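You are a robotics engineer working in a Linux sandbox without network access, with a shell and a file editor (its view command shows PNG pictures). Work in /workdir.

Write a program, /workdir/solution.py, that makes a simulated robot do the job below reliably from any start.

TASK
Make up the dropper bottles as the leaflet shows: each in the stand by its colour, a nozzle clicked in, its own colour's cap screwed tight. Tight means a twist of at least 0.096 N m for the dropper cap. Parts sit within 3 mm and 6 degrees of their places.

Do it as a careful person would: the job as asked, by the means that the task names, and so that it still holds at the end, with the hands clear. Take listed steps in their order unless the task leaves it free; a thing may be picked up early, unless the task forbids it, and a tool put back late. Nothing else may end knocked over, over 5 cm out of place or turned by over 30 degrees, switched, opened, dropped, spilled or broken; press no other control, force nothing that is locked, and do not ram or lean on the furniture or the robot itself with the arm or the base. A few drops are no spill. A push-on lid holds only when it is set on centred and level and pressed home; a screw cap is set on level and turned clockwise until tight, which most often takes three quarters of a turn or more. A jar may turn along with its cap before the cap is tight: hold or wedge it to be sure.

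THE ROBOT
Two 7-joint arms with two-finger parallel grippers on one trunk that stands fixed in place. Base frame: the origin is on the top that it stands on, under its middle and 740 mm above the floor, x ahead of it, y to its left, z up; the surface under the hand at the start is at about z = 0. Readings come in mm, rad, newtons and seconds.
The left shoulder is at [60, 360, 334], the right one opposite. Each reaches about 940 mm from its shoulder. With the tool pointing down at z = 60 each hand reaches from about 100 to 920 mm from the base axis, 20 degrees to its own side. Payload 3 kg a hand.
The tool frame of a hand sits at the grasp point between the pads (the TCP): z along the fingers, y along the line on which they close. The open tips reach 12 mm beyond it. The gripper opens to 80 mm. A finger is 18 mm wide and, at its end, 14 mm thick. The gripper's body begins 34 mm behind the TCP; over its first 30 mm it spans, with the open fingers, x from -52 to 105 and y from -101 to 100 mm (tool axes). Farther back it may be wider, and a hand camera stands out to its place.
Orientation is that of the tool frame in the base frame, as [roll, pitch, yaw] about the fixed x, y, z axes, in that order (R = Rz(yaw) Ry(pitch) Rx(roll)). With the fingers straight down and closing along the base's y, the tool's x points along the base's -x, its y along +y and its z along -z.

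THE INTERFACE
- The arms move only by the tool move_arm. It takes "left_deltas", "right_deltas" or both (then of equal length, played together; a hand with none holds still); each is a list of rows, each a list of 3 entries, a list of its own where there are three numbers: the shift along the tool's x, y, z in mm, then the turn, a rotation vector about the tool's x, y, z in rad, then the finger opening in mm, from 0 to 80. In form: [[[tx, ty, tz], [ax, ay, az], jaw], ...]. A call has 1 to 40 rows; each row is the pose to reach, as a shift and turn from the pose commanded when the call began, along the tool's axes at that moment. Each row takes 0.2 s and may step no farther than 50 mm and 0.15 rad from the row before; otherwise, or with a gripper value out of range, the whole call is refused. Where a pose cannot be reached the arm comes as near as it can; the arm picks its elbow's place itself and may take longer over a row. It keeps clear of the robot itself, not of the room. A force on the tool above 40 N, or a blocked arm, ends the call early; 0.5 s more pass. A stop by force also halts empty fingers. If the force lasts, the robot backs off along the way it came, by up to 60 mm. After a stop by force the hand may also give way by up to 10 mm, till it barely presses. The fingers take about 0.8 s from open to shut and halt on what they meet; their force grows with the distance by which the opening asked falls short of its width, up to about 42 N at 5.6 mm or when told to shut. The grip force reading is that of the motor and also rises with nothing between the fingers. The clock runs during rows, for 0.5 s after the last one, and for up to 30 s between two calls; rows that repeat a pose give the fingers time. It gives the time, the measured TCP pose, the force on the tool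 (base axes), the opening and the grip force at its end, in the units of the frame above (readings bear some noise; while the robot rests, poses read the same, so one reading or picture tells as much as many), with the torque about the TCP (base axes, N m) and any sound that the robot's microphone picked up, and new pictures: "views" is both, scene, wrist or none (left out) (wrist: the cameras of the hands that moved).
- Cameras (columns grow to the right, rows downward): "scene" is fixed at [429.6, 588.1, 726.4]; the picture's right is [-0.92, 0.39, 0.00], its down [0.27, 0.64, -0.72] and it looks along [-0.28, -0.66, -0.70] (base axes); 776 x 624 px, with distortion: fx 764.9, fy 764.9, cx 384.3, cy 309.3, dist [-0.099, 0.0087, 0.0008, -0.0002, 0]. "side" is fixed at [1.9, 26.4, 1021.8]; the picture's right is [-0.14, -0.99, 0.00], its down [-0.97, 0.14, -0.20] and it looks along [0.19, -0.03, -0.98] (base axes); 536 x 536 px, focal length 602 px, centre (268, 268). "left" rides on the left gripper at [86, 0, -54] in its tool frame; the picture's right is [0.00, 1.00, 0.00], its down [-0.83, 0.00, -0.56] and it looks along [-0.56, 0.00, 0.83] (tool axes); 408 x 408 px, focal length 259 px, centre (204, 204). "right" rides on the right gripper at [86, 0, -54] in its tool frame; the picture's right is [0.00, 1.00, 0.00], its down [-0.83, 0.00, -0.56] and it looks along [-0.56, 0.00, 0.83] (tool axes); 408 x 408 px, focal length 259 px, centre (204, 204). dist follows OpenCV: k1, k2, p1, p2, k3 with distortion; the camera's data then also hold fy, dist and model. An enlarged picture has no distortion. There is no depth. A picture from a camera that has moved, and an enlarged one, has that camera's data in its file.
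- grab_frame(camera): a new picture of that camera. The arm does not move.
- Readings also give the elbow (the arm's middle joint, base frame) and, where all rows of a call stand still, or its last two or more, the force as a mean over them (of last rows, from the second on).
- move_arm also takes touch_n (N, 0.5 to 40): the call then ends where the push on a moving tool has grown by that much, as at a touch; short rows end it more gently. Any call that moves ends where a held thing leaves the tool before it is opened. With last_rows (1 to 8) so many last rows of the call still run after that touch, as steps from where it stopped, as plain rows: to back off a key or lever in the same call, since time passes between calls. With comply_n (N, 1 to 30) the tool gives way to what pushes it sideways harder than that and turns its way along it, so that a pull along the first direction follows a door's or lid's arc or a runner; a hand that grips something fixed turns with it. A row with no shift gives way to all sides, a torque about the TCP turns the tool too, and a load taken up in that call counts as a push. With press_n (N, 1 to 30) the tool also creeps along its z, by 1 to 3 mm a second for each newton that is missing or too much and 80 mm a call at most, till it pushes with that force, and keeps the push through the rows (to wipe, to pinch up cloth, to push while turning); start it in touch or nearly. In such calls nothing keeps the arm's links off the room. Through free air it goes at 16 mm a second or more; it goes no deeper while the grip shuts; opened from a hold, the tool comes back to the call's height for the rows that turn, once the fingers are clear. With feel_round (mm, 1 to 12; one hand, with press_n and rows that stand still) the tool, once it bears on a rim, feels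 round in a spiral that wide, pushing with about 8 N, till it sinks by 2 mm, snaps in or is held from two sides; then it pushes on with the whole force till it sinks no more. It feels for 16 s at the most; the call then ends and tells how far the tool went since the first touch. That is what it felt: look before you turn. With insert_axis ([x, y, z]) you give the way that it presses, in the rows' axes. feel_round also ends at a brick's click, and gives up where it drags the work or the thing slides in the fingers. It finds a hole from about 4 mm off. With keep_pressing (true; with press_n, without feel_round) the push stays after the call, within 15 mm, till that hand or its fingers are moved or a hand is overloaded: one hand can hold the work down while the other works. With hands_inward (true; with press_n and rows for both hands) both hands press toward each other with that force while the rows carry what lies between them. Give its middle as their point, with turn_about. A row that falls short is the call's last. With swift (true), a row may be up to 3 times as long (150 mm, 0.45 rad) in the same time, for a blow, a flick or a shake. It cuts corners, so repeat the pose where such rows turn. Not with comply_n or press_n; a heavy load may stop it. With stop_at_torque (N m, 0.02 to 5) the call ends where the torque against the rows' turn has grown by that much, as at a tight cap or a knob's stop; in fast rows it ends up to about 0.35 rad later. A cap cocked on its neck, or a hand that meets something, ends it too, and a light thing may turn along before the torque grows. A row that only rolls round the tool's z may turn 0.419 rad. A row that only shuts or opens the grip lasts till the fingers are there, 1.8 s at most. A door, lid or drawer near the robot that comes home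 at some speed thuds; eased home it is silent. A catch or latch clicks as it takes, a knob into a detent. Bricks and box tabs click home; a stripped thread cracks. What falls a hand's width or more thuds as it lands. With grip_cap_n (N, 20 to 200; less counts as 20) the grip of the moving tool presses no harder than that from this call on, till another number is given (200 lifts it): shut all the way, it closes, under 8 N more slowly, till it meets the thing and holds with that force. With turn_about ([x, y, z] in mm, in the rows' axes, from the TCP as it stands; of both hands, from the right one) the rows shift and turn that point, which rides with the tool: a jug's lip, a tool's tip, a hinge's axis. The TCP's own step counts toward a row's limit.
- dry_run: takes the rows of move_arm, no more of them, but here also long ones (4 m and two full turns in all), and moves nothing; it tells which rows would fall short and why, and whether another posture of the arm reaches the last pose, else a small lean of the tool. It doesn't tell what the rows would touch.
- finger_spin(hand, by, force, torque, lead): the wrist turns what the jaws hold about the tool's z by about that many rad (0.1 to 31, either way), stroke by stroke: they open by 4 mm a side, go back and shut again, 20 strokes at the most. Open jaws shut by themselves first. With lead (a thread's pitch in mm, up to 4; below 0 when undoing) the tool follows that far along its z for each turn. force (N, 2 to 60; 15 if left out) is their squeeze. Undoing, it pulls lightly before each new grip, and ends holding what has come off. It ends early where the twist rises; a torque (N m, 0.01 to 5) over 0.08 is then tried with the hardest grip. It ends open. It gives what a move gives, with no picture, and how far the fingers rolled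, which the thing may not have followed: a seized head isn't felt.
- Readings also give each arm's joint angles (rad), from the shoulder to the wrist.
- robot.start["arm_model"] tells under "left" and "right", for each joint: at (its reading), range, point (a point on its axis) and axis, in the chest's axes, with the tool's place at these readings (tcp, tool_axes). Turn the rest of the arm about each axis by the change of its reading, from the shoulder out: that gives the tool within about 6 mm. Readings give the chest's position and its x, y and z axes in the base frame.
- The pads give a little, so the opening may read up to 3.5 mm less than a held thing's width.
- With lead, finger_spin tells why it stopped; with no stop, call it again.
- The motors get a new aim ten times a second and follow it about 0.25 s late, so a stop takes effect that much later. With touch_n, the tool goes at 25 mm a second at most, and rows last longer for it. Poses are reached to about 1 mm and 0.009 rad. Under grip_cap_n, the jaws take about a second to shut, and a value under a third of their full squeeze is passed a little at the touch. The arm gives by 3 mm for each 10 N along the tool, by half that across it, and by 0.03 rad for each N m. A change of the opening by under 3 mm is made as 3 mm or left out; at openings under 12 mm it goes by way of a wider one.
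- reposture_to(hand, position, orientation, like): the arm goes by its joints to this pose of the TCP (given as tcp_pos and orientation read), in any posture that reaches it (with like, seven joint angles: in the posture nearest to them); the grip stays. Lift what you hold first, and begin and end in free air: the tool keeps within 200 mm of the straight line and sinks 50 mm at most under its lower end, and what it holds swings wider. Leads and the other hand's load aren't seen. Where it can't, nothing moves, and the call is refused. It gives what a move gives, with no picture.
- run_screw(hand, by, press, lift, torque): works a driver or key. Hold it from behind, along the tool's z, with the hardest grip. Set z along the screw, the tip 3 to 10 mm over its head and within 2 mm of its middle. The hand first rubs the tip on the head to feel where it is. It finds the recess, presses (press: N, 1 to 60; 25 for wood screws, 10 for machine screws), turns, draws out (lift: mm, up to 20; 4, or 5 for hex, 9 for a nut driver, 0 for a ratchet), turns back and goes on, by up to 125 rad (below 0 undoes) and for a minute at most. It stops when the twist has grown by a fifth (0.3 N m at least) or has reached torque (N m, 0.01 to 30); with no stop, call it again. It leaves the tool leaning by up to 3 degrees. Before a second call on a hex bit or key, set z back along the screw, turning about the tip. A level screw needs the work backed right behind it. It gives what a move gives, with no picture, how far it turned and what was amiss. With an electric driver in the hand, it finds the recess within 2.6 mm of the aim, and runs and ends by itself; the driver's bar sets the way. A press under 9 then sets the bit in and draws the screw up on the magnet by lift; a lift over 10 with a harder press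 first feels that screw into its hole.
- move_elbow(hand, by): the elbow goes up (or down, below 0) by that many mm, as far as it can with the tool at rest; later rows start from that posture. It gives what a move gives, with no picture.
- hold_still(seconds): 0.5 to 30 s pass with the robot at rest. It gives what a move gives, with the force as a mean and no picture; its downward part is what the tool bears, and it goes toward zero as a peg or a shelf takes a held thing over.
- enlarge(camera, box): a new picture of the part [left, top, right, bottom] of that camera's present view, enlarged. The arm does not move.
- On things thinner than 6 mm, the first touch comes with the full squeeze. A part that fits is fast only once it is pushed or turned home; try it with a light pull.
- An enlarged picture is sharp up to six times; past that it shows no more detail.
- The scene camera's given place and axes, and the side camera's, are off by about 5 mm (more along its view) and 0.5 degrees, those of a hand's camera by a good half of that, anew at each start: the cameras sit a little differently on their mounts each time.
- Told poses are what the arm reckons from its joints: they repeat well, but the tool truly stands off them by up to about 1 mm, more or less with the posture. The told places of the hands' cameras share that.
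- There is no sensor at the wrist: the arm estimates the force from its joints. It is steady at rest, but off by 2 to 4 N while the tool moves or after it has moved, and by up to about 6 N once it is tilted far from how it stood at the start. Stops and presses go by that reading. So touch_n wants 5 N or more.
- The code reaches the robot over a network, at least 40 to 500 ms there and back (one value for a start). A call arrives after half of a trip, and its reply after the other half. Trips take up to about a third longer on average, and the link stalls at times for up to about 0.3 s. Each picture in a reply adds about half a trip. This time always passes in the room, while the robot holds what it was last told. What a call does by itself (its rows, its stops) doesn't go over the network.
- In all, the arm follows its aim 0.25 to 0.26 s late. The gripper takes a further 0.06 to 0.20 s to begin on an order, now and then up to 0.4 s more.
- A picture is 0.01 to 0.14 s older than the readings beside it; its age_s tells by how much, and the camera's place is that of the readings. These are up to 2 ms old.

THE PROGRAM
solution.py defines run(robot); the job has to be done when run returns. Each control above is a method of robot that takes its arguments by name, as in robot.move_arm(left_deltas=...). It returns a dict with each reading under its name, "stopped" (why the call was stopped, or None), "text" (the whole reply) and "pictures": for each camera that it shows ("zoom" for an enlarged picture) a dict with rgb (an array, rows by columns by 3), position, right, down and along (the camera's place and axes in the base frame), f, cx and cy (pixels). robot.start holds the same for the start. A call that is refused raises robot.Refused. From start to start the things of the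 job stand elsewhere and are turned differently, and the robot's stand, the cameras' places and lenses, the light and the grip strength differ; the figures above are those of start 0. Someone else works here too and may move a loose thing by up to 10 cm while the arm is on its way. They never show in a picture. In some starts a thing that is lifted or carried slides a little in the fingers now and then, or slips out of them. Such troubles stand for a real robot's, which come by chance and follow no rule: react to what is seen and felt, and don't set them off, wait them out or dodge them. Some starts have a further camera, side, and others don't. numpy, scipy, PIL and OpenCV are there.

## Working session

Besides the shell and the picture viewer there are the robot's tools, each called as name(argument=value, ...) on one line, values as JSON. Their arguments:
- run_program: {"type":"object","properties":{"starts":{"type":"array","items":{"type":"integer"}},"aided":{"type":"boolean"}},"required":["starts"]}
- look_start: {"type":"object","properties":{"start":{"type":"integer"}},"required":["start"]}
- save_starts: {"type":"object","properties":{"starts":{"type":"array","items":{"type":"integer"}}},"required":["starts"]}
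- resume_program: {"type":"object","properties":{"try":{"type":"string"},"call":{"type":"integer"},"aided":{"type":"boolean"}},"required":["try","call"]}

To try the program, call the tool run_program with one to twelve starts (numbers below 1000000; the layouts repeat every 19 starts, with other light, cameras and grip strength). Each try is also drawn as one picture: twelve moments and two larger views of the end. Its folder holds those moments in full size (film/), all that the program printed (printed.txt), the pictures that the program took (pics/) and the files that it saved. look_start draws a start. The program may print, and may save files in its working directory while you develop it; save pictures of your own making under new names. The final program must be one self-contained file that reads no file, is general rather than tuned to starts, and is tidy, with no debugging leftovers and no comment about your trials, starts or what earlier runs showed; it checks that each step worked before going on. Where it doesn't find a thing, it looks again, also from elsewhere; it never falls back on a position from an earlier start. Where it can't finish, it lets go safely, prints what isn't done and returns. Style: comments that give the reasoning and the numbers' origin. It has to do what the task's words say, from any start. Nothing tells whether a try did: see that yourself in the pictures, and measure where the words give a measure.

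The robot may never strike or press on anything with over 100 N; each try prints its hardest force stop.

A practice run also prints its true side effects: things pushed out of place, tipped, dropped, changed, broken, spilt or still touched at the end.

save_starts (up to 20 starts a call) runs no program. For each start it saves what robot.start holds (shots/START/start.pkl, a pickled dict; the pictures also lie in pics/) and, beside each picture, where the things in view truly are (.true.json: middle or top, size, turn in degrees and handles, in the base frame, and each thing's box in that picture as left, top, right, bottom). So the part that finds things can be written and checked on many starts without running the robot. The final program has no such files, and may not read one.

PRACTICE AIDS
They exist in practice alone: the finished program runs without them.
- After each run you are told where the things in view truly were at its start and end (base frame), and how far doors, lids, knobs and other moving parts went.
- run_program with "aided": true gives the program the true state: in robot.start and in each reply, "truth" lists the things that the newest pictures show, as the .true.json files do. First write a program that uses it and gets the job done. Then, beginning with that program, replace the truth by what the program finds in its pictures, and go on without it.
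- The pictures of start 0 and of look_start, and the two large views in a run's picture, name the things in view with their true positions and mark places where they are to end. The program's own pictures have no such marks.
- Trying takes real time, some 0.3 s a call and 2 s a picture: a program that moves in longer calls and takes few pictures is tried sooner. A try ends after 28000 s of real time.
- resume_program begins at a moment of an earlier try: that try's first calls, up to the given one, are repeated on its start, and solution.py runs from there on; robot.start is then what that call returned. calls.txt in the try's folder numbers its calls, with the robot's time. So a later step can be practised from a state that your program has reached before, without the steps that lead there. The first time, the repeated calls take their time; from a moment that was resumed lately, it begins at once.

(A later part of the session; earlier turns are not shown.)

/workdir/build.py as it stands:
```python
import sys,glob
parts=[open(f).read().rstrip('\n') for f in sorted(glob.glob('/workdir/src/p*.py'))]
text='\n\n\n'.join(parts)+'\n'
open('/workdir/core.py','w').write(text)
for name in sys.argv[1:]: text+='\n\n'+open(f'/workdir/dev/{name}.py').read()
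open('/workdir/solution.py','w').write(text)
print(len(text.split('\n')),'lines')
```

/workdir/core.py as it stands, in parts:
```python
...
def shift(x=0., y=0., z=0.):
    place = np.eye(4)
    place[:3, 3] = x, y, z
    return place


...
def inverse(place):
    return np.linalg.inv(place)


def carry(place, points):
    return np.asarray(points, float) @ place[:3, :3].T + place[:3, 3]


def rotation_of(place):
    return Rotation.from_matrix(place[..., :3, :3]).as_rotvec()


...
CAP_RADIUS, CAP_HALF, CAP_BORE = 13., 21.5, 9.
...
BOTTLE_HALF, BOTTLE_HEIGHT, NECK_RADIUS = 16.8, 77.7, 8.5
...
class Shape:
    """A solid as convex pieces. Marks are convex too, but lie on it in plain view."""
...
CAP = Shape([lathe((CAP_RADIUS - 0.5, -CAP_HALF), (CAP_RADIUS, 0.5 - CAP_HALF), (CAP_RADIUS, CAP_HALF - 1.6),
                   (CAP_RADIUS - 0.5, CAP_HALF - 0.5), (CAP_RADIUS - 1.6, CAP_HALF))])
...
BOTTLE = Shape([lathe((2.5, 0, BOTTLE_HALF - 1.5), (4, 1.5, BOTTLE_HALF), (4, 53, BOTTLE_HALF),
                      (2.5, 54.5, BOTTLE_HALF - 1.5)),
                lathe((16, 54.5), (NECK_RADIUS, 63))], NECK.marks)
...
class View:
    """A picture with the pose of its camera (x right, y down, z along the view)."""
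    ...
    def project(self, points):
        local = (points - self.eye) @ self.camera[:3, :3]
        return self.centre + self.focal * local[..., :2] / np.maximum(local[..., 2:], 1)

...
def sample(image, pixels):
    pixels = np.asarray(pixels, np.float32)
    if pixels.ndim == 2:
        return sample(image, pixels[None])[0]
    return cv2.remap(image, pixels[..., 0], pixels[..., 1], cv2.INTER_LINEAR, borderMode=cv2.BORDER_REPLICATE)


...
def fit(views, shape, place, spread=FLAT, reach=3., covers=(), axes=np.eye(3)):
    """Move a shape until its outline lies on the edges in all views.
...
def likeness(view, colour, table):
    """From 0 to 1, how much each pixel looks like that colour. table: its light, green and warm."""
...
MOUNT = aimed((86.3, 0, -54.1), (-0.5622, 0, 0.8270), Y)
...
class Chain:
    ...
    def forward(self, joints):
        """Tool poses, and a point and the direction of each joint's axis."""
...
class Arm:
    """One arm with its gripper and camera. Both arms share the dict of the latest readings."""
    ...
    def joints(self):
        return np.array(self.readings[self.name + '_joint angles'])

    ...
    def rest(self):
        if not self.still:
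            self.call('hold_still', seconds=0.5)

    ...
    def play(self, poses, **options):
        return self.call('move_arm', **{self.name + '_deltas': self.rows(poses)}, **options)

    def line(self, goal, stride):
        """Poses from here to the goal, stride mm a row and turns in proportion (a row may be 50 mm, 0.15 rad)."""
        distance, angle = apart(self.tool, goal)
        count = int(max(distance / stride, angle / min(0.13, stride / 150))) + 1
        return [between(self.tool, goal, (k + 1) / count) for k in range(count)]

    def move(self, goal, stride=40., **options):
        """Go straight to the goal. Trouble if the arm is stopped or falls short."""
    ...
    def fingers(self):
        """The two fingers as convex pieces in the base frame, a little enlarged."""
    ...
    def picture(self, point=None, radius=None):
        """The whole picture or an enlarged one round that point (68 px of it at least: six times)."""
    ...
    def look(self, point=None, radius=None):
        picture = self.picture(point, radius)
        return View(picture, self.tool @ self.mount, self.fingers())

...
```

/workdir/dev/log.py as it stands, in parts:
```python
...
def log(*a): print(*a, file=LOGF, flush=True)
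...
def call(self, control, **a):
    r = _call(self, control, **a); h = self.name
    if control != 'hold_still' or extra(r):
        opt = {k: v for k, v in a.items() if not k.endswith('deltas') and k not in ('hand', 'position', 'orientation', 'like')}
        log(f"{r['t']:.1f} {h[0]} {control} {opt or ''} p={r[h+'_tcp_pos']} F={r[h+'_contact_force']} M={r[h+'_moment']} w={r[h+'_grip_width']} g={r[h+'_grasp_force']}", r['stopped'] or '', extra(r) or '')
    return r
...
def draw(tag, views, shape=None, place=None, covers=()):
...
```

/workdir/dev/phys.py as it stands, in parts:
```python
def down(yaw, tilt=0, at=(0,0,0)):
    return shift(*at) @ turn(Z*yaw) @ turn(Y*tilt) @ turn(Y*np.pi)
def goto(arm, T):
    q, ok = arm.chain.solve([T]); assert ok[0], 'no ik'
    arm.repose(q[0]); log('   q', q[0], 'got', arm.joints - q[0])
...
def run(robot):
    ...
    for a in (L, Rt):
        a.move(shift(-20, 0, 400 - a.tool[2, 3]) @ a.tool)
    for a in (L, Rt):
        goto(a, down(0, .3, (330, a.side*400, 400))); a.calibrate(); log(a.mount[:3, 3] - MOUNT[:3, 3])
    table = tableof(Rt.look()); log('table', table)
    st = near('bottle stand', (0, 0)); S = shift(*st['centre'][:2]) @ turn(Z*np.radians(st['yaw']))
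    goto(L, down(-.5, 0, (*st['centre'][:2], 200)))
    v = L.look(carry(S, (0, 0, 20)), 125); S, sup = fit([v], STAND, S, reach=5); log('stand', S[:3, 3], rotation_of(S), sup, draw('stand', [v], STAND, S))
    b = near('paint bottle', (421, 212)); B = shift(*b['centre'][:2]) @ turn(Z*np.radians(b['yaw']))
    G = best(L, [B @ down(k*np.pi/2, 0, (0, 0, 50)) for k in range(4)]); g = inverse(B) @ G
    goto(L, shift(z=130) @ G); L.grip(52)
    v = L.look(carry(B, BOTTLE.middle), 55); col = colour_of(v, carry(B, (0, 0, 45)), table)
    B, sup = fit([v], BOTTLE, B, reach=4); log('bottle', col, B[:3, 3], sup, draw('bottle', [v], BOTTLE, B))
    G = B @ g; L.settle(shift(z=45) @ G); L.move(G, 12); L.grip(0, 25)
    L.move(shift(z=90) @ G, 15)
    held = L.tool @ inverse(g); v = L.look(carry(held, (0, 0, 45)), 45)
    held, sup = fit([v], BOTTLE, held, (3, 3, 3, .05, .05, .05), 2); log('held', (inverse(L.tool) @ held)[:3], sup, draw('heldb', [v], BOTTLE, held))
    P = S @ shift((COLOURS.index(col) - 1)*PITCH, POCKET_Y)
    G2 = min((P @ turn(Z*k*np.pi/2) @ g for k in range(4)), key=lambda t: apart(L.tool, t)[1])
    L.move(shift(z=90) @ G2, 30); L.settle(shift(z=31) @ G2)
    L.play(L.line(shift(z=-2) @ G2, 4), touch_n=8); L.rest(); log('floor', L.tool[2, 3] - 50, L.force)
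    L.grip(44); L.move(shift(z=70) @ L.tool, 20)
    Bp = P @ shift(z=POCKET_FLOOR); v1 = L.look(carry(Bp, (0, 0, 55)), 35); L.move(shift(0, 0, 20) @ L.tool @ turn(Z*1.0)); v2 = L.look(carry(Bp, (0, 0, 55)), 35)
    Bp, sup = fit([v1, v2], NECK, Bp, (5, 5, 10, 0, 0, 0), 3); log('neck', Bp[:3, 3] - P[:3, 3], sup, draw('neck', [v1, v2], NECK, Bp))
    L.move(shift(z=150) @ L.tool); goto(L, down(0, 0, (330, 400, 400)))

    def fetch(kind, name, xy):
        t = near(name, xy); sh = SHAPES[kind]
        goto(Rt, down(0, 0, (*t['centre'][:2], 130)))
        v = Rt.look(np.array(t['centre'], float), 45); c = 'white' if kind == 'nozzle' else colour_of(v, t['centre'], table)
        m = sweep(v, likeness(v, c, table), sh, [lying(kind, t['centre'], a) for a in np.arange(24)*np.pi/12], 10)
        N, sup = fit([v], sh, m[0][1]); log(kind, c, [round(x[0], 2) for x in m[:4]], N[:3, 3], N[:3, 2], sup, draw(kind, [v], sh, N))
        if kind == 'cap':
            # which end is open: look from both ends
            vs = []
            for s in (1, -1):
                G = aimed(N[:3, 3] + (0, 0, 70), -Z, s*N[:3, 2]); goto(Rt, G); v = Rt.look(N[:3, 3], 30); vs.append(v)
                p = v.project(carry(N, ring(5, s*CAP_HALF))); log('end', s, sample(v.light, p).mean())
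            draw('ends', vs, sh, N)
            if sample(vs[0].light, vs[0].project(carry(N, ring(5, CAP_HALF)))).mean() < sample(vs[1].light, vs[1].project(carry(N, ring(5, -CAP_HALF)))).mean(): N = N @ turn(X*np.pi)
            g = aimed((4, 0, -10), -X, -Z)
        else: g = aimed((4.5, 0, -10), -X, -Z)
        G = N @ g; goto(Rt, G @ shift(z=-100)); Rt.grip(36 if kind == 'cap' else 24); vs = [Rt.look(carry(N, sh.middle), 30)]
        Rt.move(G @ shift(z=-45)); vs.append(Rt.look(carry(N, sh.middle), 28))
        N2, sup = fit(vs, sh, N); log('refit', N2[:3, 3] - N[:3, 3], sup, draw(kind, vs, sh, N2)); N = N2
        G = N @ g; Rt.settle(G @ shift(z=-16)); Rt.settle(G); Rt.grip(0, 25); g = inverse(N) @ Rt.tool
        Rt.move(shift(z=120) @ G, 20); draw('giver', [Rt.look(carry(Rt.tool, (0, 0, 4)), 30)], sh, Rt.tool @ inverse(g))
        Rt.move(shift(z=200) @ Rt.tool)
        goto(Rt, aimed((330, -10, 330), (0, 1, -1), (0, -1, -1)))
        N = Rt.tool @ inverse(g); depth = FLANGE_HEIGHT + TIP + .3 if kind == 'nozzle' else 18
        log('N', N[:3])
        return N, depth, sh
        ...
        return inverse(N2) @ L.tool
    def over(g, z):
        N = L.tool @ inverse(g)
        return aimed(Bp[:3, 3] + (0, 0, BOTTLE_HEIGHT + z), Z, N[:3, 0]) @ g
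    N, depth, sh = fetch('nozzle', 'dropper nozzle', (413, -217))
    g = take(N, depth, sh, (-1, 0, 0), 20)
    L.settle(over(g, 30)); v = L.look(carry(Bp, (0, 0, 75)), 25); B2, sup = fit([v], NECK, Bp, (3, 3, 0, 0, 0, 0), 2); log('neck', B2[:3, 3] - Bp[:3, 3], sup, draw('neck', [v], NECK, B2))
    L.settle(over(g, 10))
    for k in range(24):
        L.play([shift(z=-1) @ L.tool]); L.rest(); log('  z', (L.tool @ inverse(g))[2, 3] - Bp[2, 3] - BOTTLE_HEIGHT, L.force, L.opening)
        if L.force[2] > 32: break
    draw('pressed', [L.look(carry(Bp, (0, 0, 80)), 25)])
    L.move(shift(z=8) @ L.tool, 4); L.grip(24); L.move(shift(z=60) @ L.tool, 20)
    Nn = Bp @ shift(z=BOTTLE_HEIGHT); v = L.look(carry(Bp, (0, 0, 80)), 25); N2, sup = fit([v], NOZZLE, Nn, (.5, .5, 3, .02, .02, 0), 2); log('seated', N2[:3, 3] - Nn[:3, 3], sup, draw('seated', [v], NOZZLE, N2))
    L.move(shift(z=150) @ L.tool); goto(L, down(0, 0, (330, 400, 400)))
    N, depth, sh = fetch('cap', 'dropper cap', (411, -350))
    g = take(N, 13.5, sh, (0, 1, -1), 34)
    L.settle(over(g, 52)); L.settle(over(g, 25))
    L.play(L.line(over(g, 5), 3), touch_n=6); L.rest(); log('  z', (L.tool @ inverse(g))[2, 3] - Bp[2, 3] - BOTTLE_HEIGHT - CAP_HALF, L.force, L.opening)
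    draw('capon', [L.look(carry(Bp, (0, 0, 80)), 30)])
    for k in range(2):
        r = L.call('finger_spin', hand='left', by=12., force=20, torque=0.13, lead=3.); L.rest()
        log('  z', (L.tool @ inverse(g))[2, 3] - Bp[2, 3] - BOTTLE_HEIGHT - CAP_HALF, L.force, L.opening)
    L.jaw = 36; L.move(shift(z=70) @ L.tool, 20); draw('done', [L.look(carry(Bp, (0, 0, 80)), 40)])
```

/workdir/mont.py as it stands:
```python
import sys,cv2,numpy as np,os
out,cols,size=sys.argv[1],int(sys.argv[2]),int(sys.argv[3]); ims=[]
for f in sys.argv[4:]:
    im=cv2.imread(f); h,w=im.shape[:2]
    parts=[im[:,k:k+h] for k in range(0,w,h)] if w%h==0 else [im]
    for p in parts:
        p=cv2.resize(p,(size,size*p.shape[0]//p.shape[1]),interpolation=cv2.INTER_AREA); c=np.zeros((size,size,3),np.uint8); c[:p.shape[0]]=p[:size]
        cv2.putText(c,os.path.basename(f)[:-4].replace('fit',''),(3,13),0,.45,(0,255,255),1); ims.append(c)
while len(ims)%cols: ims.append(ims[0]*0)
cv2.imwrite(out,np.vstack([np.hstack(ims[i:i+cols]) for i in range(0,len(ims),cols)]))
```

View /workdir/v/a.png

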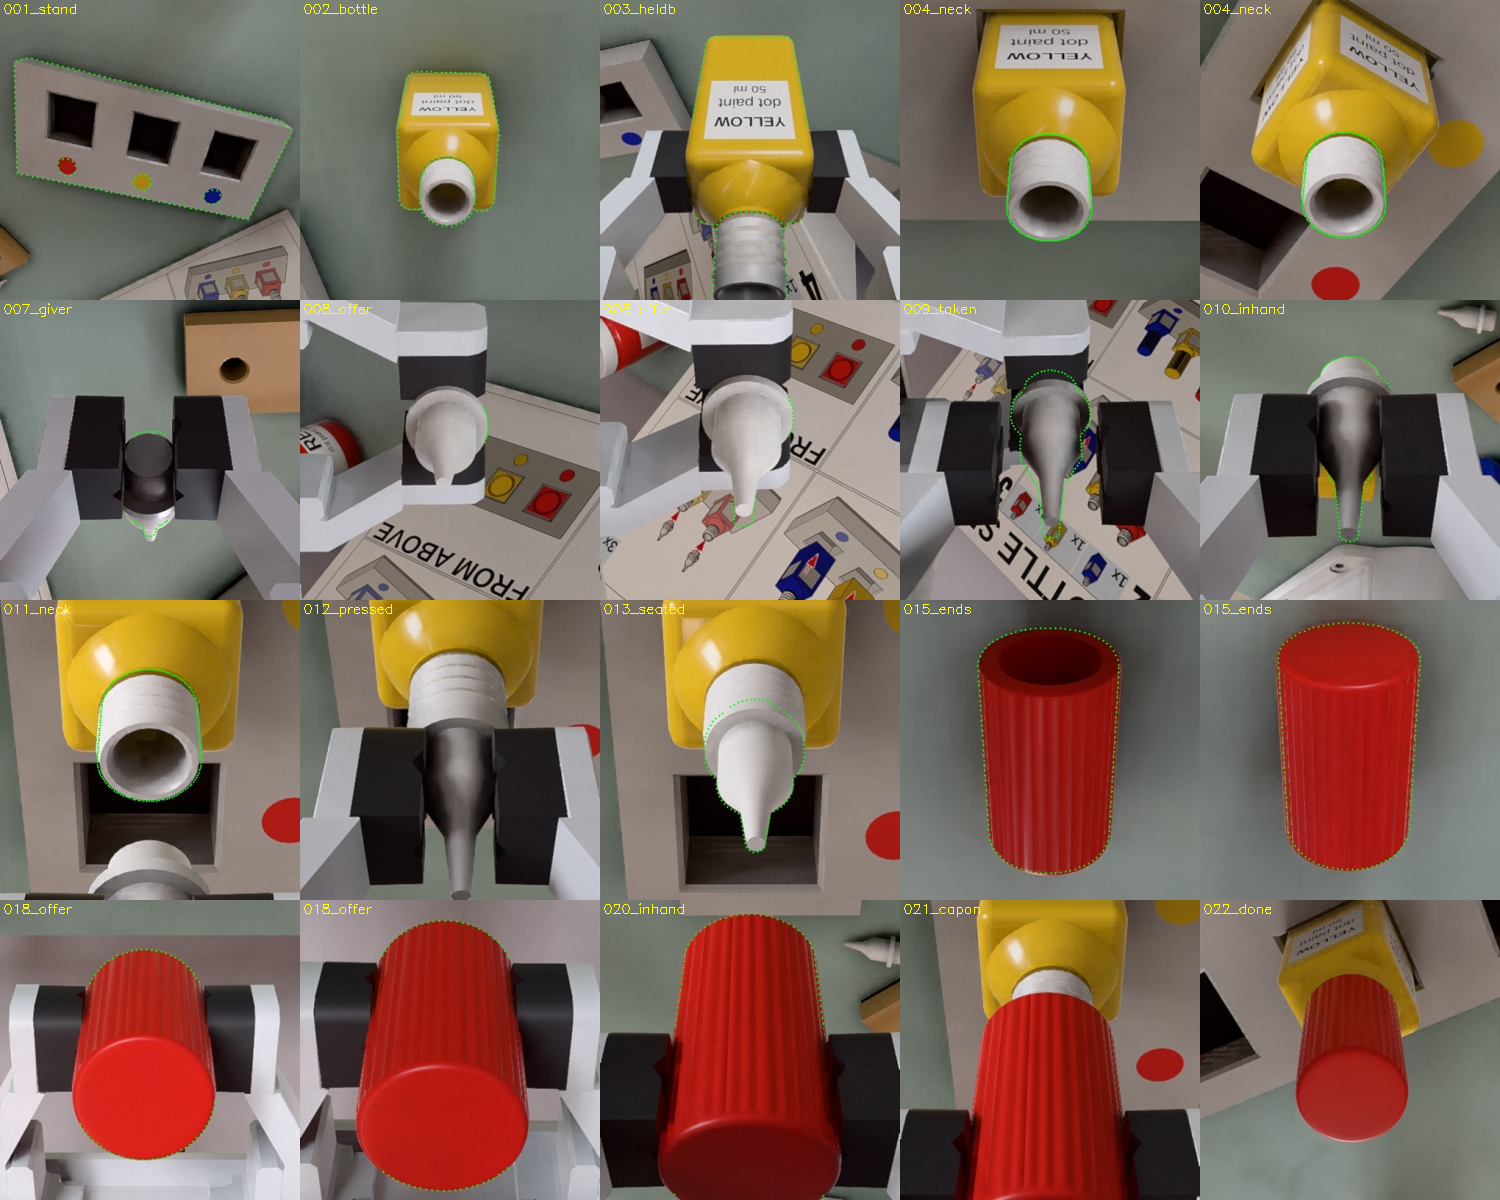

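```bash
cd /workdir && tail -22 runs/008_start1/calls.txt | cut -c1-200; grep -n "" runs/008_start1/log.txt | tail -16 | cut -c1-200
```

```text
266 284.2 s move_arm
267 285.3 s hold_still
268 286.1 s move_arm
269 287.1 s hold_still
270 287.9 s move_arm
271 288.9 s move_arm
272 289.9 s hold_still
273 290.7 s move_arm
274 291.8 s hold_still
275 292.6 s move_arm
276 293.6 s hold_still
277 294.4 s move_arm
278 295.5 s move_arm
279 296.6 s hold_still
280 296.6 s enlarge
281 347.7 s finger_spin
282 348.8 s hold_still
283 391.4 s finger_spin
284 392.4 s hold_still
285 393.8 s move_arm
286 394.9 s hold_still
287 394.9 s enlarge
210: [ 0.31  0.01 12.83]] 0.9818181818181818 20
211:282.4 l move_arm  p=[340.9, 34.8, 146.2] F=[-2.0, -0.6, 1.1] M=[-0.08, -0.28, 0.25] w=26.0 g=25.3  
212:284.2 l move_arm  p=[340.9, 35.0, 145.8] F=[-2.6, -0.6, 0.9] M=[-0.05, -0.41, 0.19] w=26.0 g=24.7  
213:286.1 l move_arm  p=[342.0, 34.7, 146.6] F=[-2.6, -0.1, -0.1] M=[-0.12, -0.42, 0.1] w=26.0 g=24.8  
214:287.9 l move_arm  p=[341.3, 34.4, 146.5] F=[-1.7, 0.1, 0.3] M=[-0.15, -0.26, 0.11] w=26.0 g=25.1  
215:288.9 l move_arm  p=[341.3, 34.5, 118.4] F=[-1.4, 0.1, 0.7] M=[-0.13, -0.31, 0.15] w=26.0 g=25.3  
216:290.7 l move_arm  p=[341.5, 35.3, 120.0] F=[-1.4, 0.0, -0.3] M=[-0.12, -0.27, 0.02] w=26.0 g=25.4  
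217:292.6 l move_arm  p=[341.3, 34.1, 118.7] F=[-0.9, 0.3, -0.8] M=[-0.14, -0.18, 0.0] w=26.0 g=25.2  
218:294.4 l move_arm  p=[341.5, 35.3, 119.7] F=[-0.9, -0.4, -0.9] M=[-0.07, -0.19, -0.05] w=26.0 g=25.0  
219:295.5 l move_arm {'touch_n': 6} p=[341.7, 35.3, 116.5] F=[-0.9, 0.0, -0.2] M=[-0.15, -0.17, -0.02] w=26.0 g=24.5 stopped in row 3 (left hand): the force on the tool changed by as much as was asked
220:  z 0.6038195321924604 [-1.   0.2 -0.1] 26.0
221:347.7 l finger_spin {'by': 12.0, 'force': 20, 'torque': 0.13, 'lead': 3.0} p=[341.1, 35.1, 115.1] F=[-1.1, 0.1, 0.6] M=[-0.1, -0.16, 0.02] w=40.2 g=0.0  ['fingers rolled: 12.008', 'strokes: 6']
222:  z -0.6934296021537847 [-1.   0.2  0.7] 40.2
223:391.4 l finger_spin {'by': 12.0, 'force': 20, 'torque': 0.13, 'lead': 3.0} p=[340.9, 34.7, 115.1] F=[-0.8, -0.4, -0.2] M=[0.0, -0.11, -0.04] w=39.3 g=0.0  ['fingers rolled: 12.008', 'strokes: 5']
224:  z -0.697638154197648 [-0.9 -0.5 -0.2] 39.3
225:393.8 l move_arm  p=[340.8, 34.6, 185.5] F=[-0.8, 0.1, -1.8] M=[-0.07, -0.29, -0.11] w=36.3 g=0.1  
```

```bash
cd /workdir && sed -i 's/r\[.stopped.\] or .., extra(r) or ..)/extra(r) or "")/' dev/log.py && cat > dev/res.py <<'E'
def setup(robot, start, mounts=None):
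    R = pickle.load(open(f'/workdir/shots/{start}/start.pkl', 'rb')); R['whole'] = R['pictures']; R.update(robot.start)
    L, Rt = Arm(robot, 'left', R), Arm(robot, 'right', R)
    return L, Rt
E
cat > dev/cap1.py <<'E'
def run(robot):
    L, Rt = setup(robot, 1); L.jaw = 0; L.mount = shift(0.99, .13, -2.84) @ MOUNT
    T0 = L.tool
    def raw(d, w=(0, 0, 0), n=1, **kw):
        r = L.call('move_arm', left_deltas=[[[x*(k+1)/n for x in d], [x*(k+1)/n for x in w], L.jaw] for k in range(n)], **kw); L.rest(); return r
    def show(tag, cmd):
        s = inverse(T0) @ L.tool; log('   ', tag, 'cmd', np.array(cmd), 'got', s[:3, 3], rotation_of(s)*1000)
    c = np.zeros(3)
    for d in [(0,0,0),(0,0,0),(0,0,-.3),(0,0,-.3),(0,0,-.3),(0,0,-.5),(0,0,.5),(0,0,.5),(0,0,0),(.3,0,0),(.3,0,0),(.3,0,0),(-.5,0,0),(-.5,0,0),(0,0,0),(0,0,-20),(0,0,0),(0,0,20),(0,0,0),(0,.5,0),(0,-.5,0)]:
        c += d; raw(d); show('', c)
    raw(list(-c))
    r = L.call('move_arm', left_deltas=[[[0,0,0],[0,0,0],0]]*20, press_n=8, feel_round=3); L.rest(); show('feel', c)
    draw('a', [L.look(carry(L.tool, (0, 0, 30)), 30)])
    for k in range(14):
        L.call('move_arm', left_deltas=[[[0,0,0],[0,0,.1*(j+1)],0] for j in range(3)], press_n=6); show('turn', c)
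    draw('b', [L.look(carry(L.tool, (0, 0, 30)), 30)])
E
python build.py log res cap1
```

```text
757 lines
```

resume_program(try="008_start1", call=277, aided=true)

```text
start 1: the program ran to its end; ended at 371 s after 63 calls; force stops 0; side effects: dropper red cap is still touched; picture: runs/009_start1/film.png
truly, at the start (base frame, mm): bottle stand middle [350.0, 29.0, 13.0], turned 48.0 degrees; paint bottle middle [245.0, 188.0, 39.0], turned -118.0 degrees; paint bottle middle [421.0, 212.0, 39.0], turned 36.0 degrees; paint bottle middle [121.0, 53.0, 39.0], turned 84.0 degrees; dropper nozzle middle [203.0, -149.0, 6.0], turned -25.0 degrees; dropper cap middle [411.0, -350.0, 13.0], turned -57.0 degrees; dropper nozzle middle [296.0, -118.0, 6.0], turned -177.0 degrees; dropper cap middle [141.0, -183.0, 13.0], turned 129.0 degrees; dropper nozzle middle [413.0, -217.0, 6.0], turned 133.0 degrees; dropper cap middle [222.0, -266.0, 13.0], turned -81.0 degrees; dropper leaflet middle [587.0, -85.0, 133.0], turned -85.0 degrees; box lid middle [595.0, 460.0, 147.0], turned -90.0 degrees; paint pot middle [630.0, -470.0, 44.0], turned -93.0 degrees; nozzle holder middle [330.0, -175.0, 8.0], turned -90.0 degrees; paint pot middle [580.0, -560.0, 44.0], turned -66.0 degrees; storage box middle [595.0, 460.0, 76.0], turned -90.0 degrees
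truly, at the end (base frame, mm): bottle stand middle [350.0, 29.0, 13.0], turned 48.0 degrees; paint bottle middle [245.0, 188.0, 39.0], turned -118.0 degrees; paint bottle middle [341.0, 35.0, 43.0], turned 48.0 degrees; paint bottle middle [121.0, 53.0, 39.0], turned 84.0 degrees; dropper nozzle middle [203.0, -149.0, 6.0], turned -25.0 degrees; dropper cap middle [340.0, 35.0, 89.0], turned 46.0 degrees; dropper nozzle middle [296.0, -118.0, 6.0], turned -177.0 degrees; dropper cap middle [141.0, -183.0, 13.0], turned 129.0 degrees; dropper nozzle middle [341.0, 34.0, 92.0], turned 124.0 degrees; dropper cap middle [222.0, -266.0, 13.0], turned -81.0 degrees; nozzle holder middle [330.0, -175.0, 8.0], turned -90.0 degrees; dropper leaflet middle [587.0, -85.0, 133.0], turned -85.0 degrees
```

```bash
cd /workdir && grep cmd runs/009_start1/log.txt | head -21 | cut -c1-150; tail -32 runs/009_start1/log.txt | cut -c1-400 | grep -v " turn cmd"; cd runs/009_start1; python ../../mont.py ../../v/a.png 2 400 fit*
```

```text
     cmd [0. 0. 0.] got [-0.08  0.07  0.1 ] [ 0. -0. -0.]
     cmd [0. 0. 0.] got [-0.08  0.07  0.1 ] [ 0. -0. -0.]
     cmd [ 0.   0.  -0.3] got [-0.08  0.07  0.1 ] [ 0. -0. -0.]
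     cmd [ 0.   0.  -0.6] got [-0.08  0.07  0.1 ] [ 0. -0. -0.]
     cmd [ 0.   0.  -0.9] got [ 0.34  0.37 -0.8 ] [ 0. -0. -0.]
     cmd [ 0.   0.  -1.4] got [ 0.34  0.37 -0.8 ] [ 0. -0. -0.]
     cmd [ 0.   0.  -0.9] got [ 0.34  0.37 -0.8 ] [ 0. -0. -0.]
     cmd [ 0.   0.  -0.4] got [-0.01  0.14  0.2 ] [ 0. -0. -0.]
     cmd [ 0.   0.  -0.4] got [-0.01  0.14  0.2 ] [ 0. -0. -0.]
     cmd [ 0.3  0.  -0.4] got [-0.01  0.14  0.2 ] [ 0. -0. -0.]
     cmd [ 0.6  0.  -0.4] got [-0.01  0.14  0.2 ] [ 0. -0. -0.]
     cmd [ 0.9  0.  -0.4] got [ 0.86 -0.23  0.11] [ 0. -0. -0.]
     cmd [ 0.4  0.  -0.4] got [0.26 0.3  0.4 ] [ 0. -0. -0.]
     cmd [-0.1  0.  -0.4] got [0.26 0.3  0.4 ] [ 0. -0. -0.]
     cmd [-0.1  0.  -0.4] got [0.34 0.23 0.4 ] [ 0. -0. -0.]
     cmd [ -0.1   0.  -20.4] got [  0.29   0.3  -19.5 ] [ 0. -0. -0.]
     cmd [ -0.1   0.  -20.4] got [  0.29   0.3  -19.6 ] [ 0. -0. -0.]
     cmd [-0.1  0.  -0.4] got [0.05 0.36 0.1 ] [ 0. -0. -0.]
     cmd [-0.1  0.  -0.4] got [0.05 0.36 0.1 ] [ 0. -0. -0.]
     cmd [-0.1  0.5 -0.4] got [0.05 0.36 0.1 ] [ 0. -0. -0.]
     cmd [-0.1  0.  -0.4] got [0.05 0.36 0.1 ] [ 0. -0. -0.]
     cmd [-0.1  0.  -0.4] got [0.05 0.36 0.1 ] [ 0. -0. -0.]
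334.0 l move_arm  p=[341.6, 35.0, 119.7] F=[-1.1, 0.3, 0.1] M=[-0.12, -0.22, 0.08] w=26.0 g=25.0 
353.4 l move_arm {'press_n': 8, 'feel_round': 3} p=[341.0, 33.7, 101.7] F=[-1.2, -0.2, 7.0] M=[-0.04, -0.41, 0.05] w=26.0 g=24.7 ['the left tool went since the first touch: [-1.5, -0.3, -0.2]']
    feel cmd [-0.1  0.  -0.4] got [-1.55  0.82 18.08] [ -7.95  -0.06 -26.  ]
356.0 l move_arm {'press_n': 6} p=[341.3, 34.1, 101.7] F=[-1.2, 0.3, 6.9] M=[-0.16, -0.3, 0.04] w=26.0 g=25.1 
357.1 l move_arm {'press_n': 6} p=[340.4, 34.0, 101.8] F=[-0.1, 0.6, 4.1] M=[-0.1, -0.2, 0.16] w=26.0 g=24.6 
358.3 l move_arm {'press_n': 6} p=[340.7, 34.0, 101.7] F=[-0.4, 0.7, 5.8] M=[-0.11, -0.24, 0.12] w=26.0 g=24.7 
359.5 l move_arm {'press_n': 6} p=[340.3, 33.8, 101.7] F=[-0.6, 1.5, 3.9] M=[-0.13, -0.14, -0.07] w=26.0 g=24.9 
360.7 l move_arm {'press_n': 6} p=[340.4, 34.0, 101.7] F=[-1.5, -0.7, 6.0] M=[-0.03, -0.17, 0.12] w=26.0 g=24.8 
361.8 l move_arm {'press_n': 6} p=[340.4, 33.9, 101.7] F=[-1.0, 2.0, 7.2] M=[-0.12, -0.2, 0.01] w=26.0 g=25.1 
363.0 l move_arm {'press_n': 6} p=[340.3, 33.9, 101.7] F=[-0.4, 2.2, 7.1] M=[-0.19, -0.24, 0.11] w=26.0 g=24.9 
364.2 l move_arm {'press_n': 6} p=[340.3, 34.1, 101.7] F=[-0.8, 0.9, 5.4] M=[-0.1, -0.23, 0.11] w=26.0 g=25.4 
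365.4 l move_arm {'press_n': 6} p=[340.5, 34.3, 101.8] F=[0.6, 1.9, 7.0] M=[-0.04, -0.28, 0.1] w=26.0 g=24.4 
366.5 l move_arm {'press_n': 6} p=[340.5, 34.2, 101.9] F=[0.4, 1.2, 4.8] M=[-0.24, -0.13, 0.05] w=26.0 g=24.9 
367.5 l move_arm {'press_n': 6} p=[340.7, 34.3, 101.8] F=[0.9, 1.2, 6.3] M=[-0.07, -0.12, 0.05] w=26.0 g=25.3 ['left hand out of reach, approached as far as the arm can: row 2 (row 2: joint 7 at its end (1 is at the shoulder); short by 0.0 mm and 0.087 rad)']
368.3 l move_arm {'press_n': 6} p=[340.5, 34.1, 101.9] F=[0.9, 1.5, 6.8] M=[-0.03, -0.16, -0.02] w=26.0 g=25.0 ['left hand out of reach, approached as far as the arm can: row 1 (row 1: joint 7 at its end (1 is at the shoulder); short by 0.0 mm and 0.105 rad)']
369.1 l move_arm {'press_n': 6} p=[340.4, 34.1, 101.8] F=[0.9, 1.5, 7.1] M=[0.0, -0.19, -0.01] w=26.0 g=25.0 ['left hand out of reach, approached as far as the arm can: row 1 (row 1: joint 7 at its end (1 is at the shoulder); short by 0.0 mm and 0.105 rad)']
369.8 l move_arm {'press_n': 6} p=[340.4, 34.1, 101.8] F=[0.9, 1.5, 7.0] M=[-0.02, -0.14, -0.03] w=26.0 g=24.4 ['left hand out of reach, approached as far as the arm can: row 1 (row 1: joint 7 at its end (1 is at the shoulder); short by 0.0 mm and 0.105 rad)']
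```

View /workdir/v/a.png

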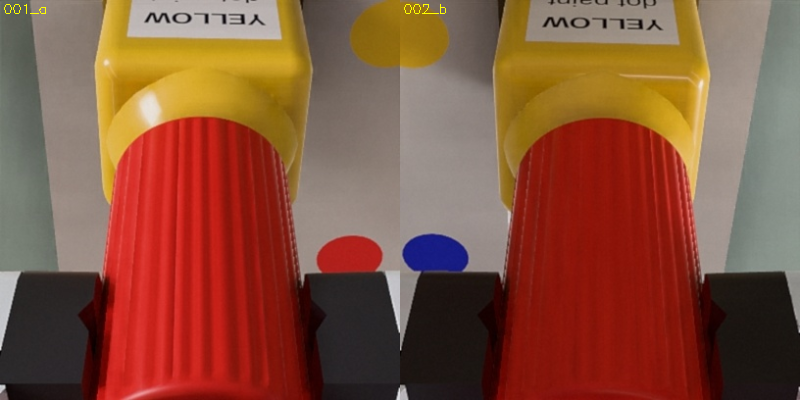

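```bash
cd /workdir && python - <<'E'
s=open('dev/phys.py').read()
a=s.index("    b = near('paint bottle'"); b=s.index("    def fetch(")
blk=s[a:b]
blk=blk.replace("    b = near('paint bottle', (421, 212));","""    v = L.look()
    bs = [t for t in T if t['name'] == 'paint bottle']
    goto(L, down(0, 0.5, (360, 130, 350))); v = L.look()
    b = max(bs, key=lambda t: sample(cv2.blur(likeness(v, 'red', table), (15, 15)), v.project(np.array([t['centre']], float)))[0]); log(b)
    goto(L, down(0, 0, (330, 450, 400))); L, Rt = Rt, L
   """).replace("goto(L, down(0, 0, (330, 400, 400)))","goto(L, down(0, 0, (330, -400, 400))); L, Rt = Rt, L")
s=s[:a]+blk+s[b:]
s=s.replace("for k in range(24):\n        L.play([shift(z=-1) @ L.tool])","for k in range(24):\n        L.play([shift(z=-2) @ L.tool])")
a=s.index("    L.play(L.line(over(g, 5), 3)")
s=s[:a]+'''    def raw(d, **kw): L.call('move_arm', left_deltas=[[list(d), [0, 0, 0], 0]], **kw); L.rest()
    T0 = L.tool; q0 = L.chain.forward(L.joints[None])[0][0]; c = np.zeros(3); pt = carry(Bp, (0, 0, 60)); Bs = None
    for d in [(0,0,0),(0,0,-.3),(0,0,-.3),(0,0,-.3),(0,0,-.5),(0,0,.5),(0,0,.5),(0,.3,0),(0,.3,0),(0,.3,0),(0,-.5,0),(0,-.5,0),(0,0,-20),(0,0,20),(0,0,-20),(0,0,20),(0,.1,.4)]:
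        c += d; raw(d); pic = L.picture(pt, 30); v = View(pic, T0 @ L.mount, L.fingers())
        B2, sup = fit([v], Shape(BOTTLE.pieces), Bs if Bs is not None else Bp, (5, 5, 5, 0, 0, 0) if Bs is not None else (5, 5, 5, 0, 0, 1), 2, [carry(T0 @ inverse(g), CAP.pieces[0]*1.1)]) if abs(c[2]) < 5 else (Bs, 0)
        if Bs is None: Bs = B2; c0 = np.array(pic['position'])
        log('cmd', c, 'read', (inverse(T0) @ L.tool)[:3, 3], 'fk', (inverse(q0) @ L.chain.forward(L.joints[None])[0][0])[:3, 3], 'cam', (pic['position'] - c0) @ T0[:3, :3], 'seen', -(B2[:3, 3] - Bs[:3, 3]) @ T0[:3, :3], round(sup, 2))
    def zc(): log('  z', (L.tool @ inverse(g))[2, 3] - Bp[2, 3] - BOTTLE_HEIGHT - CAP_HALF, L.force, L.opening)
    L.call('move_arm', left_deltas=[[[0,0,0],[0,0,0],0]]*10, press_n=6); L.rest(); zc()
    draw('a', [L.look(carry(L.tool, (0, 0, 30)), 30)])
    for k in range(2):
        r = L.call('finger_spin', hand='left', by=12., force=20, torque=0.13, lead=3.); L.rest(); zc()
        draw('b', [L.look(carry(L.tool, (0, 0, 30)), 30)])
    L.jaw = 36; L.move(shift(z=70) @ L.tool, 20); draw('done', [L.look(carry(Bp, (0, 0, 80)), 40)])
'''
open('dev/phys.py','w').write(s)
E
python build.py log phys
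```

```text
858 lines
```

run_program(starts=[1], aided=true)

```text
start 1: the program ran to its end; ended at 320 s after 314 calls; force stops 0; side effects: none; picture: runs/010_start1/film.png
truly, at the start (base frame, mm): bottle stand middle [350.0, 29.0, 13.0], turned 48.0 degrees; paint bottle middle [245.0, 188.0, 39.0], turned -118.0 degrees; paint bottle middle [421.0, 212.0, 39.0], turned 36.0 degrees; paint bottle middle [121.0, 53.0, 39.0], turned 84.0 degrees; dropper nozzle middle [203.0, -149.0, 6.0], turned -25.0 degrees; dropper cap middle [411.0, -350.0, 13.0], turned -57.0 degrees; dropper nozzle middle [296.0, -118.0, 6.0], turned -177.0 degrees; dropper cap middle [141.0, -183.0, 13.0], turned 129.0 degrees; dropper nozzle middle [413.0, -217.0, 6.0], turned 133.0 degrees; dropper cap middle [222.0, -266.0, 13.0], turned -81.0 degrees; dropper leaflet middle [587.0, -85.0, 133.0], turned -85.0 degrees; box lid middle [595.0, 460.0, 147.0], turned -90.0 degrees; paint pot middle [630.0, -470.0, 44.0], turned -93.0 degrees; nozzle holder middle [330.0, -175.0, 8.0], turned -90.0 degrees; paint pot middle [580.0, -560.0, 44.0], turned -66.0 degrees; storage box middle [595.0, 460.0, 76.0], turned -90.0 degrees
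truly, at the end (base frame, mm): bottle stand middle [350.0, 29.0, 13.0], turned 48.0 degrees; paint bottle middle [300.0, -13.0, 43.0], turned -132.0 degrees; paint bottle middle [421.0, 212.0, 39.0], turned 36.0 degrees; paint bottle middle [121.0, 53.0, 39.0], turned 84.0 degrees; dropper nozzle middle [203.0, -149.0, 6.0], turned -25.0 degrees; dropper cap middle [419.0, -301.0, 13.0], turned 159.0 degrees; dropper nozzle middle [296.0, -118.0, 6.0], turned -177.0 degrees; dropper cap middle [141.0, -183.0, 13.0], turned 129.0 degrees; dropper nozzle middle [300.0, -14.0, 92.0], turned 126.0 degrees; dropper cap middle [222.0, -266.0, 13.0], turned -81.0 degrees; nozzle holder middle [330.0, -175.0, 8.0], turned -90.0 degrees; dropper leaflet middle [587.0, -85.0, 133.0], turned -85.0 degrees
```

```bash
cd /workdir && d=$(ls -d runs/* | tail -1); grep "  z \|snap\|floor\|neck\|seated" $d/log.txt | cut -c1-130; grep "^cmd" $d/log.txt; tail -9 $d/log.txt | cut -c1-400
```

```text
floor 3.3999999999999986 [ 0.5 -0.8  0.5]
neck [ 0.11 -0.09  4.09] 0.5782312925170068 4
neck [-0.51 -0.01  0.  ] 0.7074829931972789 11
  z 8.378967342128163 [-1.1 -0.3  0.8] 10.8
  z 7.579240279128953 [-1.3  0.8  3.9] 10.8
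  z 6.879492944794379 [-2.   2.   6.7] 10.8
  z 6.479016481586527 [-3.7  1.1 10. ] 10.8
  z 5.579016481586521 [-2.   2.1 14.3] 10.8
  z 5.079016481586521 [-4.4  2.7 16.7] 10.8
  z 4.479016481586527 [-5.5  3.8 20.2] 10.8
  z 3.5796343788929335 [-4.4  4.7 24.4] 10.8
162.6 l move_arm  p=[299.6, -14.8, 97.4] F=[-5.0, 4.8, 22.7] M=[0.11, -0.18, 0.13] w=10.8 g=23.0 ['heard: snap']
  z 0.5790164815865211 [-4.2  3.6 20.9] 10.8
  z 0.27865550040203857 [-3.7  3.1 24.6] 10.8
  z 0.2784100191498595 [-5.   4.9 30.3] 10.8
  z 0.1784100191498652 [-5.3  6.2 35.4] 10.8
seated [-0.25  0.27  1.63] 0.6373626373626373 13
  z 3.4826225391771146 [-0.8 -0.1  5.8] 0.0
  z 3.6822265006686905 [-0.6 -0.6  0.7] 0.0
  z 3.6826225391771032 [-0.6 -0.6  0.5] 0.0
cmd [0. 0. 0.] read [0. 0. 0.] fk [ 0.27 -1.    0.65] cam [0. 0. 0.] seen [0. 0. 0.] 0.84
cmd [ 0.   0.  -0.3] read [0. 0. 0.] fk [ 0.27 -1.    0.65] cam [0. 0. 0.] seen [-0.05 -0.01  0.04] 0.83
cmd [ 0.   0.  -0.6] read [0. 0. 0.] fk [-0. -0.  0.] cam [0. 0. 0.] seen [ 0.09 -0.01  0.03] 0.81
cmd [ 0.   0.  -0.9] read [0. 0. 0.] fk [ 0.27 -1.    0.65] cam [0. 0. 0.] seen [-0.13  0.   -0.03] 0.84
cmd [ 0.   0.  -1.4] read [ 0.07 -0.07 -1.1 ] fk [ 0.27 -0.99 -0.06] cam [ 0.12  0.29 -1.  ] seen [-0.04  0.01 -0.89] 0.82
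cmd [ 0.   0.  -0.9] read [ 0.07 -0.07 -1.1 ] fk [ 0.27 -0.99 -0.06] cam [ 0.19  0.37 -1.  ] seen [-0.03  0.02 -0.93] 0.84
cmd [ 0.   0.  -0.4] read [ 1.16 -0.51 -0.01] fk [ 0.44 -1.61  1.12] cam [ 0.94 -0.3  -0.01] seen [ 0.76 -0.51 -0.02] 0.84
cmd [ 0.   0.3 -0.4] read [ 0.07 -0.07 -0.  ] fk [-0. -0.  0.] cam [ 0.13  0.29 -0.1 ] seen [-0.14  0.02  0.03] 0.84
cmd [ 0.   0.6 -0.4] read [ 0.07 -0.07 -0.  ] fk [-0. -0.  0.] cam [ 0.19  0.36 -0.1 ] seen [-0.47  0.02 -0.06] 0.88
cmd [ 0.   0.9 -0.4] read [ 0.07 -0.07 -0.  ] fk [-0. -0.  0.] cam [ 0.19  0.36 -0.1 ] seen [-0.26  0.02 -0.03] 0.88
cmd [ 0.   0.4 -0.4] read [ 0.07 -0.07 -0.  ] fk [-0. -0.  0.] cam [ 0.19  0.36 -0.1 ] seen [-0.22  0.03 -0.02] 0.88
cmd [ 0.  -0.1 -0.4] read [ 0.31 -0.55 -0.2 ] fk [ 0.44 -1.59  0.42] cam [ 0.16 -0.42 -0.1 ] seen [ 0.21 -0.74 -0.05] 0.84
cmd [  0.   -0.1 -20.4] read [  0.02  -0.88 -19.7 ] fk [  0.83  -1.55 -18.71] cam [  0.22  -0.66 -19.6 ] seen [0. 0. 0.] 0
cmd [ 0.  -0.1 -0.4] read [ 0.03 -0.56 -0.1 ] fk [ 0.32 -1.64  1.12] cam [ 0.25 -0.62 -0.  ] seen [-0.2  -0.57  0.03] 0.85
cmd [  0.   -0.1 -20.4] read [  0.01  -0.74 -19.8 ] fk [  0.5   -0.59 -19.4 ] cam [ -0.13  -0.75 -19.7 ] seen [0. 0. 0.] 0
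cmd [ 0.  -0.1 -0.4] read [-0.1  -0.71 -0.1 ] fk [ 0.2  -1.67  1.11] cam [ 0.04 -0.71  0.1 ] seen [-0.15 -0.41  0.06] 0.86
cmd [ 0. -0.  0.] read [-0.1  -0.71 -0.1 ] fk [ 0.2  -1.67  1.11] cam [ 0.04 -0.71  0.1 ] seen [-0.18 -0.4   0.05] 0.86
306.3 l move_arm  p=[300.1, -12.6, 120.6] F=[-0.4, -0.3, 1.1] M=[-0.11, -0.07, 0.14] w=0.0 g=32.3 
cmd [ 0. -0.  0.] read [-0.1  -0.71 -0.1 ] fk [ 0.2  -1.67  1.11] cam [ 0.04 -0.71  0.1 ] seen [-0.18 -0.4   0.05] 0.86
310.0 l move_arm {'press_n': 6} p=[300.4, -13.0, 120.4] F=[-0.8, 0.0, 5.6] M=[-0.12, -0.09, 0.03] w=0.0 g=32.3 
  z 3.4826225391771146 [-0.8 -0.1  5.8] 0.0
313.2 l finger_spin {'by': 12.0, 'force': 20, 'torque': 0.13, 'lead': 3.0} p=[300.4, -12.6, 120.6] F=[-0.5, -0.5, 0.7] M=[-0.08, -0.13, 0.01] w=0.0 g=32.8 ['fingers rolled: 0.0', 'strokes: 0', 'stopped: the jaws are shut, and hold nothing']
  z 3.6822265006686905 [-0.6 -0.6  0.7] 0.0
316.5 l finger_spin {'by': 12.0, 'force': 20, 'torque': 0.13, 'lead': 3.0} p=[300.4, -12.6, 120.6] F=[-0.6, -0.6, 0.7] M=[-0.09, -0.13, 0.01] w=0.0 g=32.5 ['fingers rolled: 0.0', 'strokes: 0', 'stopped: the jaws are shut, and hold nothing']
  z 3.6826225391771032 [-0.6 -0.6  0.5] 0.0
319.0 l move_arm  p=[300.2, -11.9, 190.6] F=[-1.7, -0.1, -1.3] M=[-0.09, -0.24, -0.11] w=36.1 g=0.0 
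```

```bash
cd /workdir && d=runs/010_start1; sed -n '/^cap red/,/^inhand/p' $d/log.txt | cut -c1-330 | grep -v "^   q"; cd $d;  python ../../mont.py ../../v/a.png 5 260 fit01[4-9]*
```

```text
cap red [0.91, 0.9, 0.77, 0.77] [ 412.   -350.25   13.  ] [ 0.55 -0.84  0.  ] 0.9492753623188406 14
186.9 r reposture_to  p=[412.1, -350.6, 83.1] F=[-0.7, -0.9, 0.4] M=[0.01, -0.21, -0.06] w=24.4 g=0.1 
end 1 2.8213825
193.1 r reposture_to  p=[412.2, -350.3, 82.8] F=[0.6, 0.6, 0.2] M=[-0.07, 0.1, 0.04] w=24.4 g=0.0 
end -1 3.8621063
199.4 r reposture_to  p=[417.3, -358.2, 117.4] F=[0.1, -0.9, 0.1] M=[-0.03, -0.14, 0.0] w=24.4 g=0.0 
200.3 r move_arm {'grip_cap_n': 200} p=[417.3, -358.2, 117.4] F=[0.2, -0.9, 0.1] M=[-0.03, -0.13, 0.0] w=36.3 g=0.1 
202.9 r move_arm  p=[417.4, -359.3, 61.2] F=[0.7, 0.1, 0.4] M=[0.04, -0.07, -0.19] w=36.3 g=0.0 
refit [-0.57  0.5   0.  ] 0.5261194029850746 16
205.0 r move_arm  p=[417.3, -357.8, 33.2] F=[-0.5, 1.0, 0.8] M=[-0.17, -0.26, -0.06] w=36.3 g=0.0 
206.8 r move_arm  p=[417.2, -357.7, 33.3] F=[0.7, 1.3, -0.4] M=[-0.18, -0.11, -0.04] w=36.3 g=0.2 
208.7 r move_arm  p=[417.0, -358.8, 33.1] F=[0.4, 0.5, 0.2] M=[-0.08, -0.11, -0.05] w=36.3 g=0.1 
210.6 r move_arm  p=[416.3, -357.6, 32.1] F=[-0.4, -0.4, 1.5] M=[0.09, -0.15, 0.02] w=36.3 g=0.2 
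211.3 r move_arm  p=[417.5, -358.0, 18.0] F=[1.2, -0.4, 1.1] M=[0.08, 0.0, -0.06] w=36.3 g=0.1 
213.2 r move_arm  p=[417.4, -358.4, 17.3] F=[-0.4, 0.0, -0.2] M=[0.02, -0.15, -0.02] w=36.3 g=0.0 
215.0 r move_arm  p=[417.1, -358.1, 17.4] F=[1.0, -0.4, -0.2] M=[0.12, 0.0, -0.03] w=36.3 g=0.0 
216.8 r move_arm  p=[417.0, -358.1, 16.7] F=[0.8, 0.0, 0.1] M=[0.05, -0.12, 0.07] w=36.3 g=0.1 
219.0 r move_arm {'grip_cap_n': 25} p=[417.0, -358.1, 16.6] F=[0.8, 0.0, 0.2] M=[0.04, -0.12, 0.06] w=0.0 g=3.6 
222.1 r move_arm  p=[417.0, -358.2, 136.9] F=[0.3, 0.8, 0.0] M=[-0.17, 0.05, -0.27] w=0.0 g=4.0 
224.8 r move_arm  p=[416.6, -359.3, 336.6] F=[0.4, -0.9, -0.3] M=[0.17, -0.12, -0.13] w=0.0 g=3.3 
227.2 r reposture_to  p=[329.6, -9.3, 330.1] F=[1.5, -1.5, -0.2] M=[0.22, 0.05, -0.07] w=0.0 g=4.1 
N [[ -0.     1.     0.   329.57]
 [ -0.71  -0.     0.71   0.33]
 [  0.71   0.     0.71 334.68]]
229.7 l reposture_to  p=[329.9, 87.9, 422.5] F=[-0.6, -0.6, -0.2] M=[-0.01, 0.0, 0.11] w=23.9 g=0.2 
230.9 l move_arm {'grip_cap_n': 200} p=[329.8, 87.6, 422.4] F=[-0.4, -0.6, -0.3] M=[0.0, -0.02, 0.1] w=53.8 g=0.1 
233.0 l move_arm  p=[330.1, 41.2, 375.5] F=[-0.4, -1.0, 0.2] M=[0.07, 0.2, 0.14] w=53.8 g=0.0 
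offered [[-0.12 -0.    0.99]
 [-0.51 -0.15 -1.24]] 0.06 18
235.3 l move_arm {'grip_cap_n': 200} p=[330.0, 41.4, 375.6] F=[-0.4, -1.0, 0.1] M=[0.07, 0.2, 0.13] w=33.8 g=0.1 
237.4 l move_arm  p=[329.6, 19.8, 349.0] F=[0.7, -0.3, 0.7] M=[0.06, 0.12, 0.07] w=33.8 g=0.0 
239.2 l move_arm  p=[328.9, 20.3, 349.2] F=[1.1, -0.5, 0.8] M=[0.05, 0.11, 0.0] w=33.8 g=0.1 
241.2 l move_arm  p=[329.2, 18.8, 349.2] F=[0.5, -0.1, 1.2] M=[0.13, 0.1, 0.1] w=33.8 g=0.1 
243.0 l move_arm  p=[329.9, 20.1, 349.4] F=[0.2, -0.7, 1.1] M=[0.06, 0.02, 0.16] w=33.8 g=0.0 
243.8 l move_arm  p=[329.6, 10.2, 342.4] F=[-0.2, -0.2, 1.9] M=[0.06, 0.1, 0.08] w=33.8 g=0.2 
245.6 l move_arm  p=[329.3, 10.4, 342.0] F=[0.4, 0.1, 1.5] M=[0.04, 0.12, 0.08] w=33.8 g=0.0 
247.4 l move_arm  p=[329.3, 10.4, 342.0] F=[0.3, 0.1, 1.5] M=[0.05, 0.11, 0.07] w=33.8 g=0.0 
249.3 l move_arm  p=[329.4, 10.5, 341.9] F=[0.5, -0.3, 1.1] M=[0.02, 0.18, 0.08] w=33.8 g=0.3 
252.4 l move_arm {'grip_cap_n': 25} p=[329.2, 10.4, 341.6] F=[0.5, -0.3, 1.1] M=[0.01, 0.16, 0.06] w=0.0 g=32.4 
both [ 1.8 -1.1  0.4] 0.0
254.8 r move_arm {'grip_cap_n': 200} p=[329.7, -9.9, 330.1] F=[1.8, -1.2, 0.3] M=[0.07, 0.1, 0.02] w=38.0 g=0.0 
257.5 l move_arm  p=[330.4, 65.5, 384.1] F=[0.5, -1.9, -0.7] M=[-0.07, -0.01, -0.15] w=0.0 g=32.0 
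260.4 r reposture_to  p=[330.0, -400.5, 399.6] F=[0.8, 1.1, -0.3] M=[-0.12, -0.02, 0.08] w=38.0 g=0.1 
262.5 l reposture_to  p=[299.7, -13.6, 203.9] F=[-1.2, 0.8, 0.3] M=[0.04, -0.14, 0.12] w=0.0 g=32.4 
inhand [[-0.   -0.   -1.  ]
```

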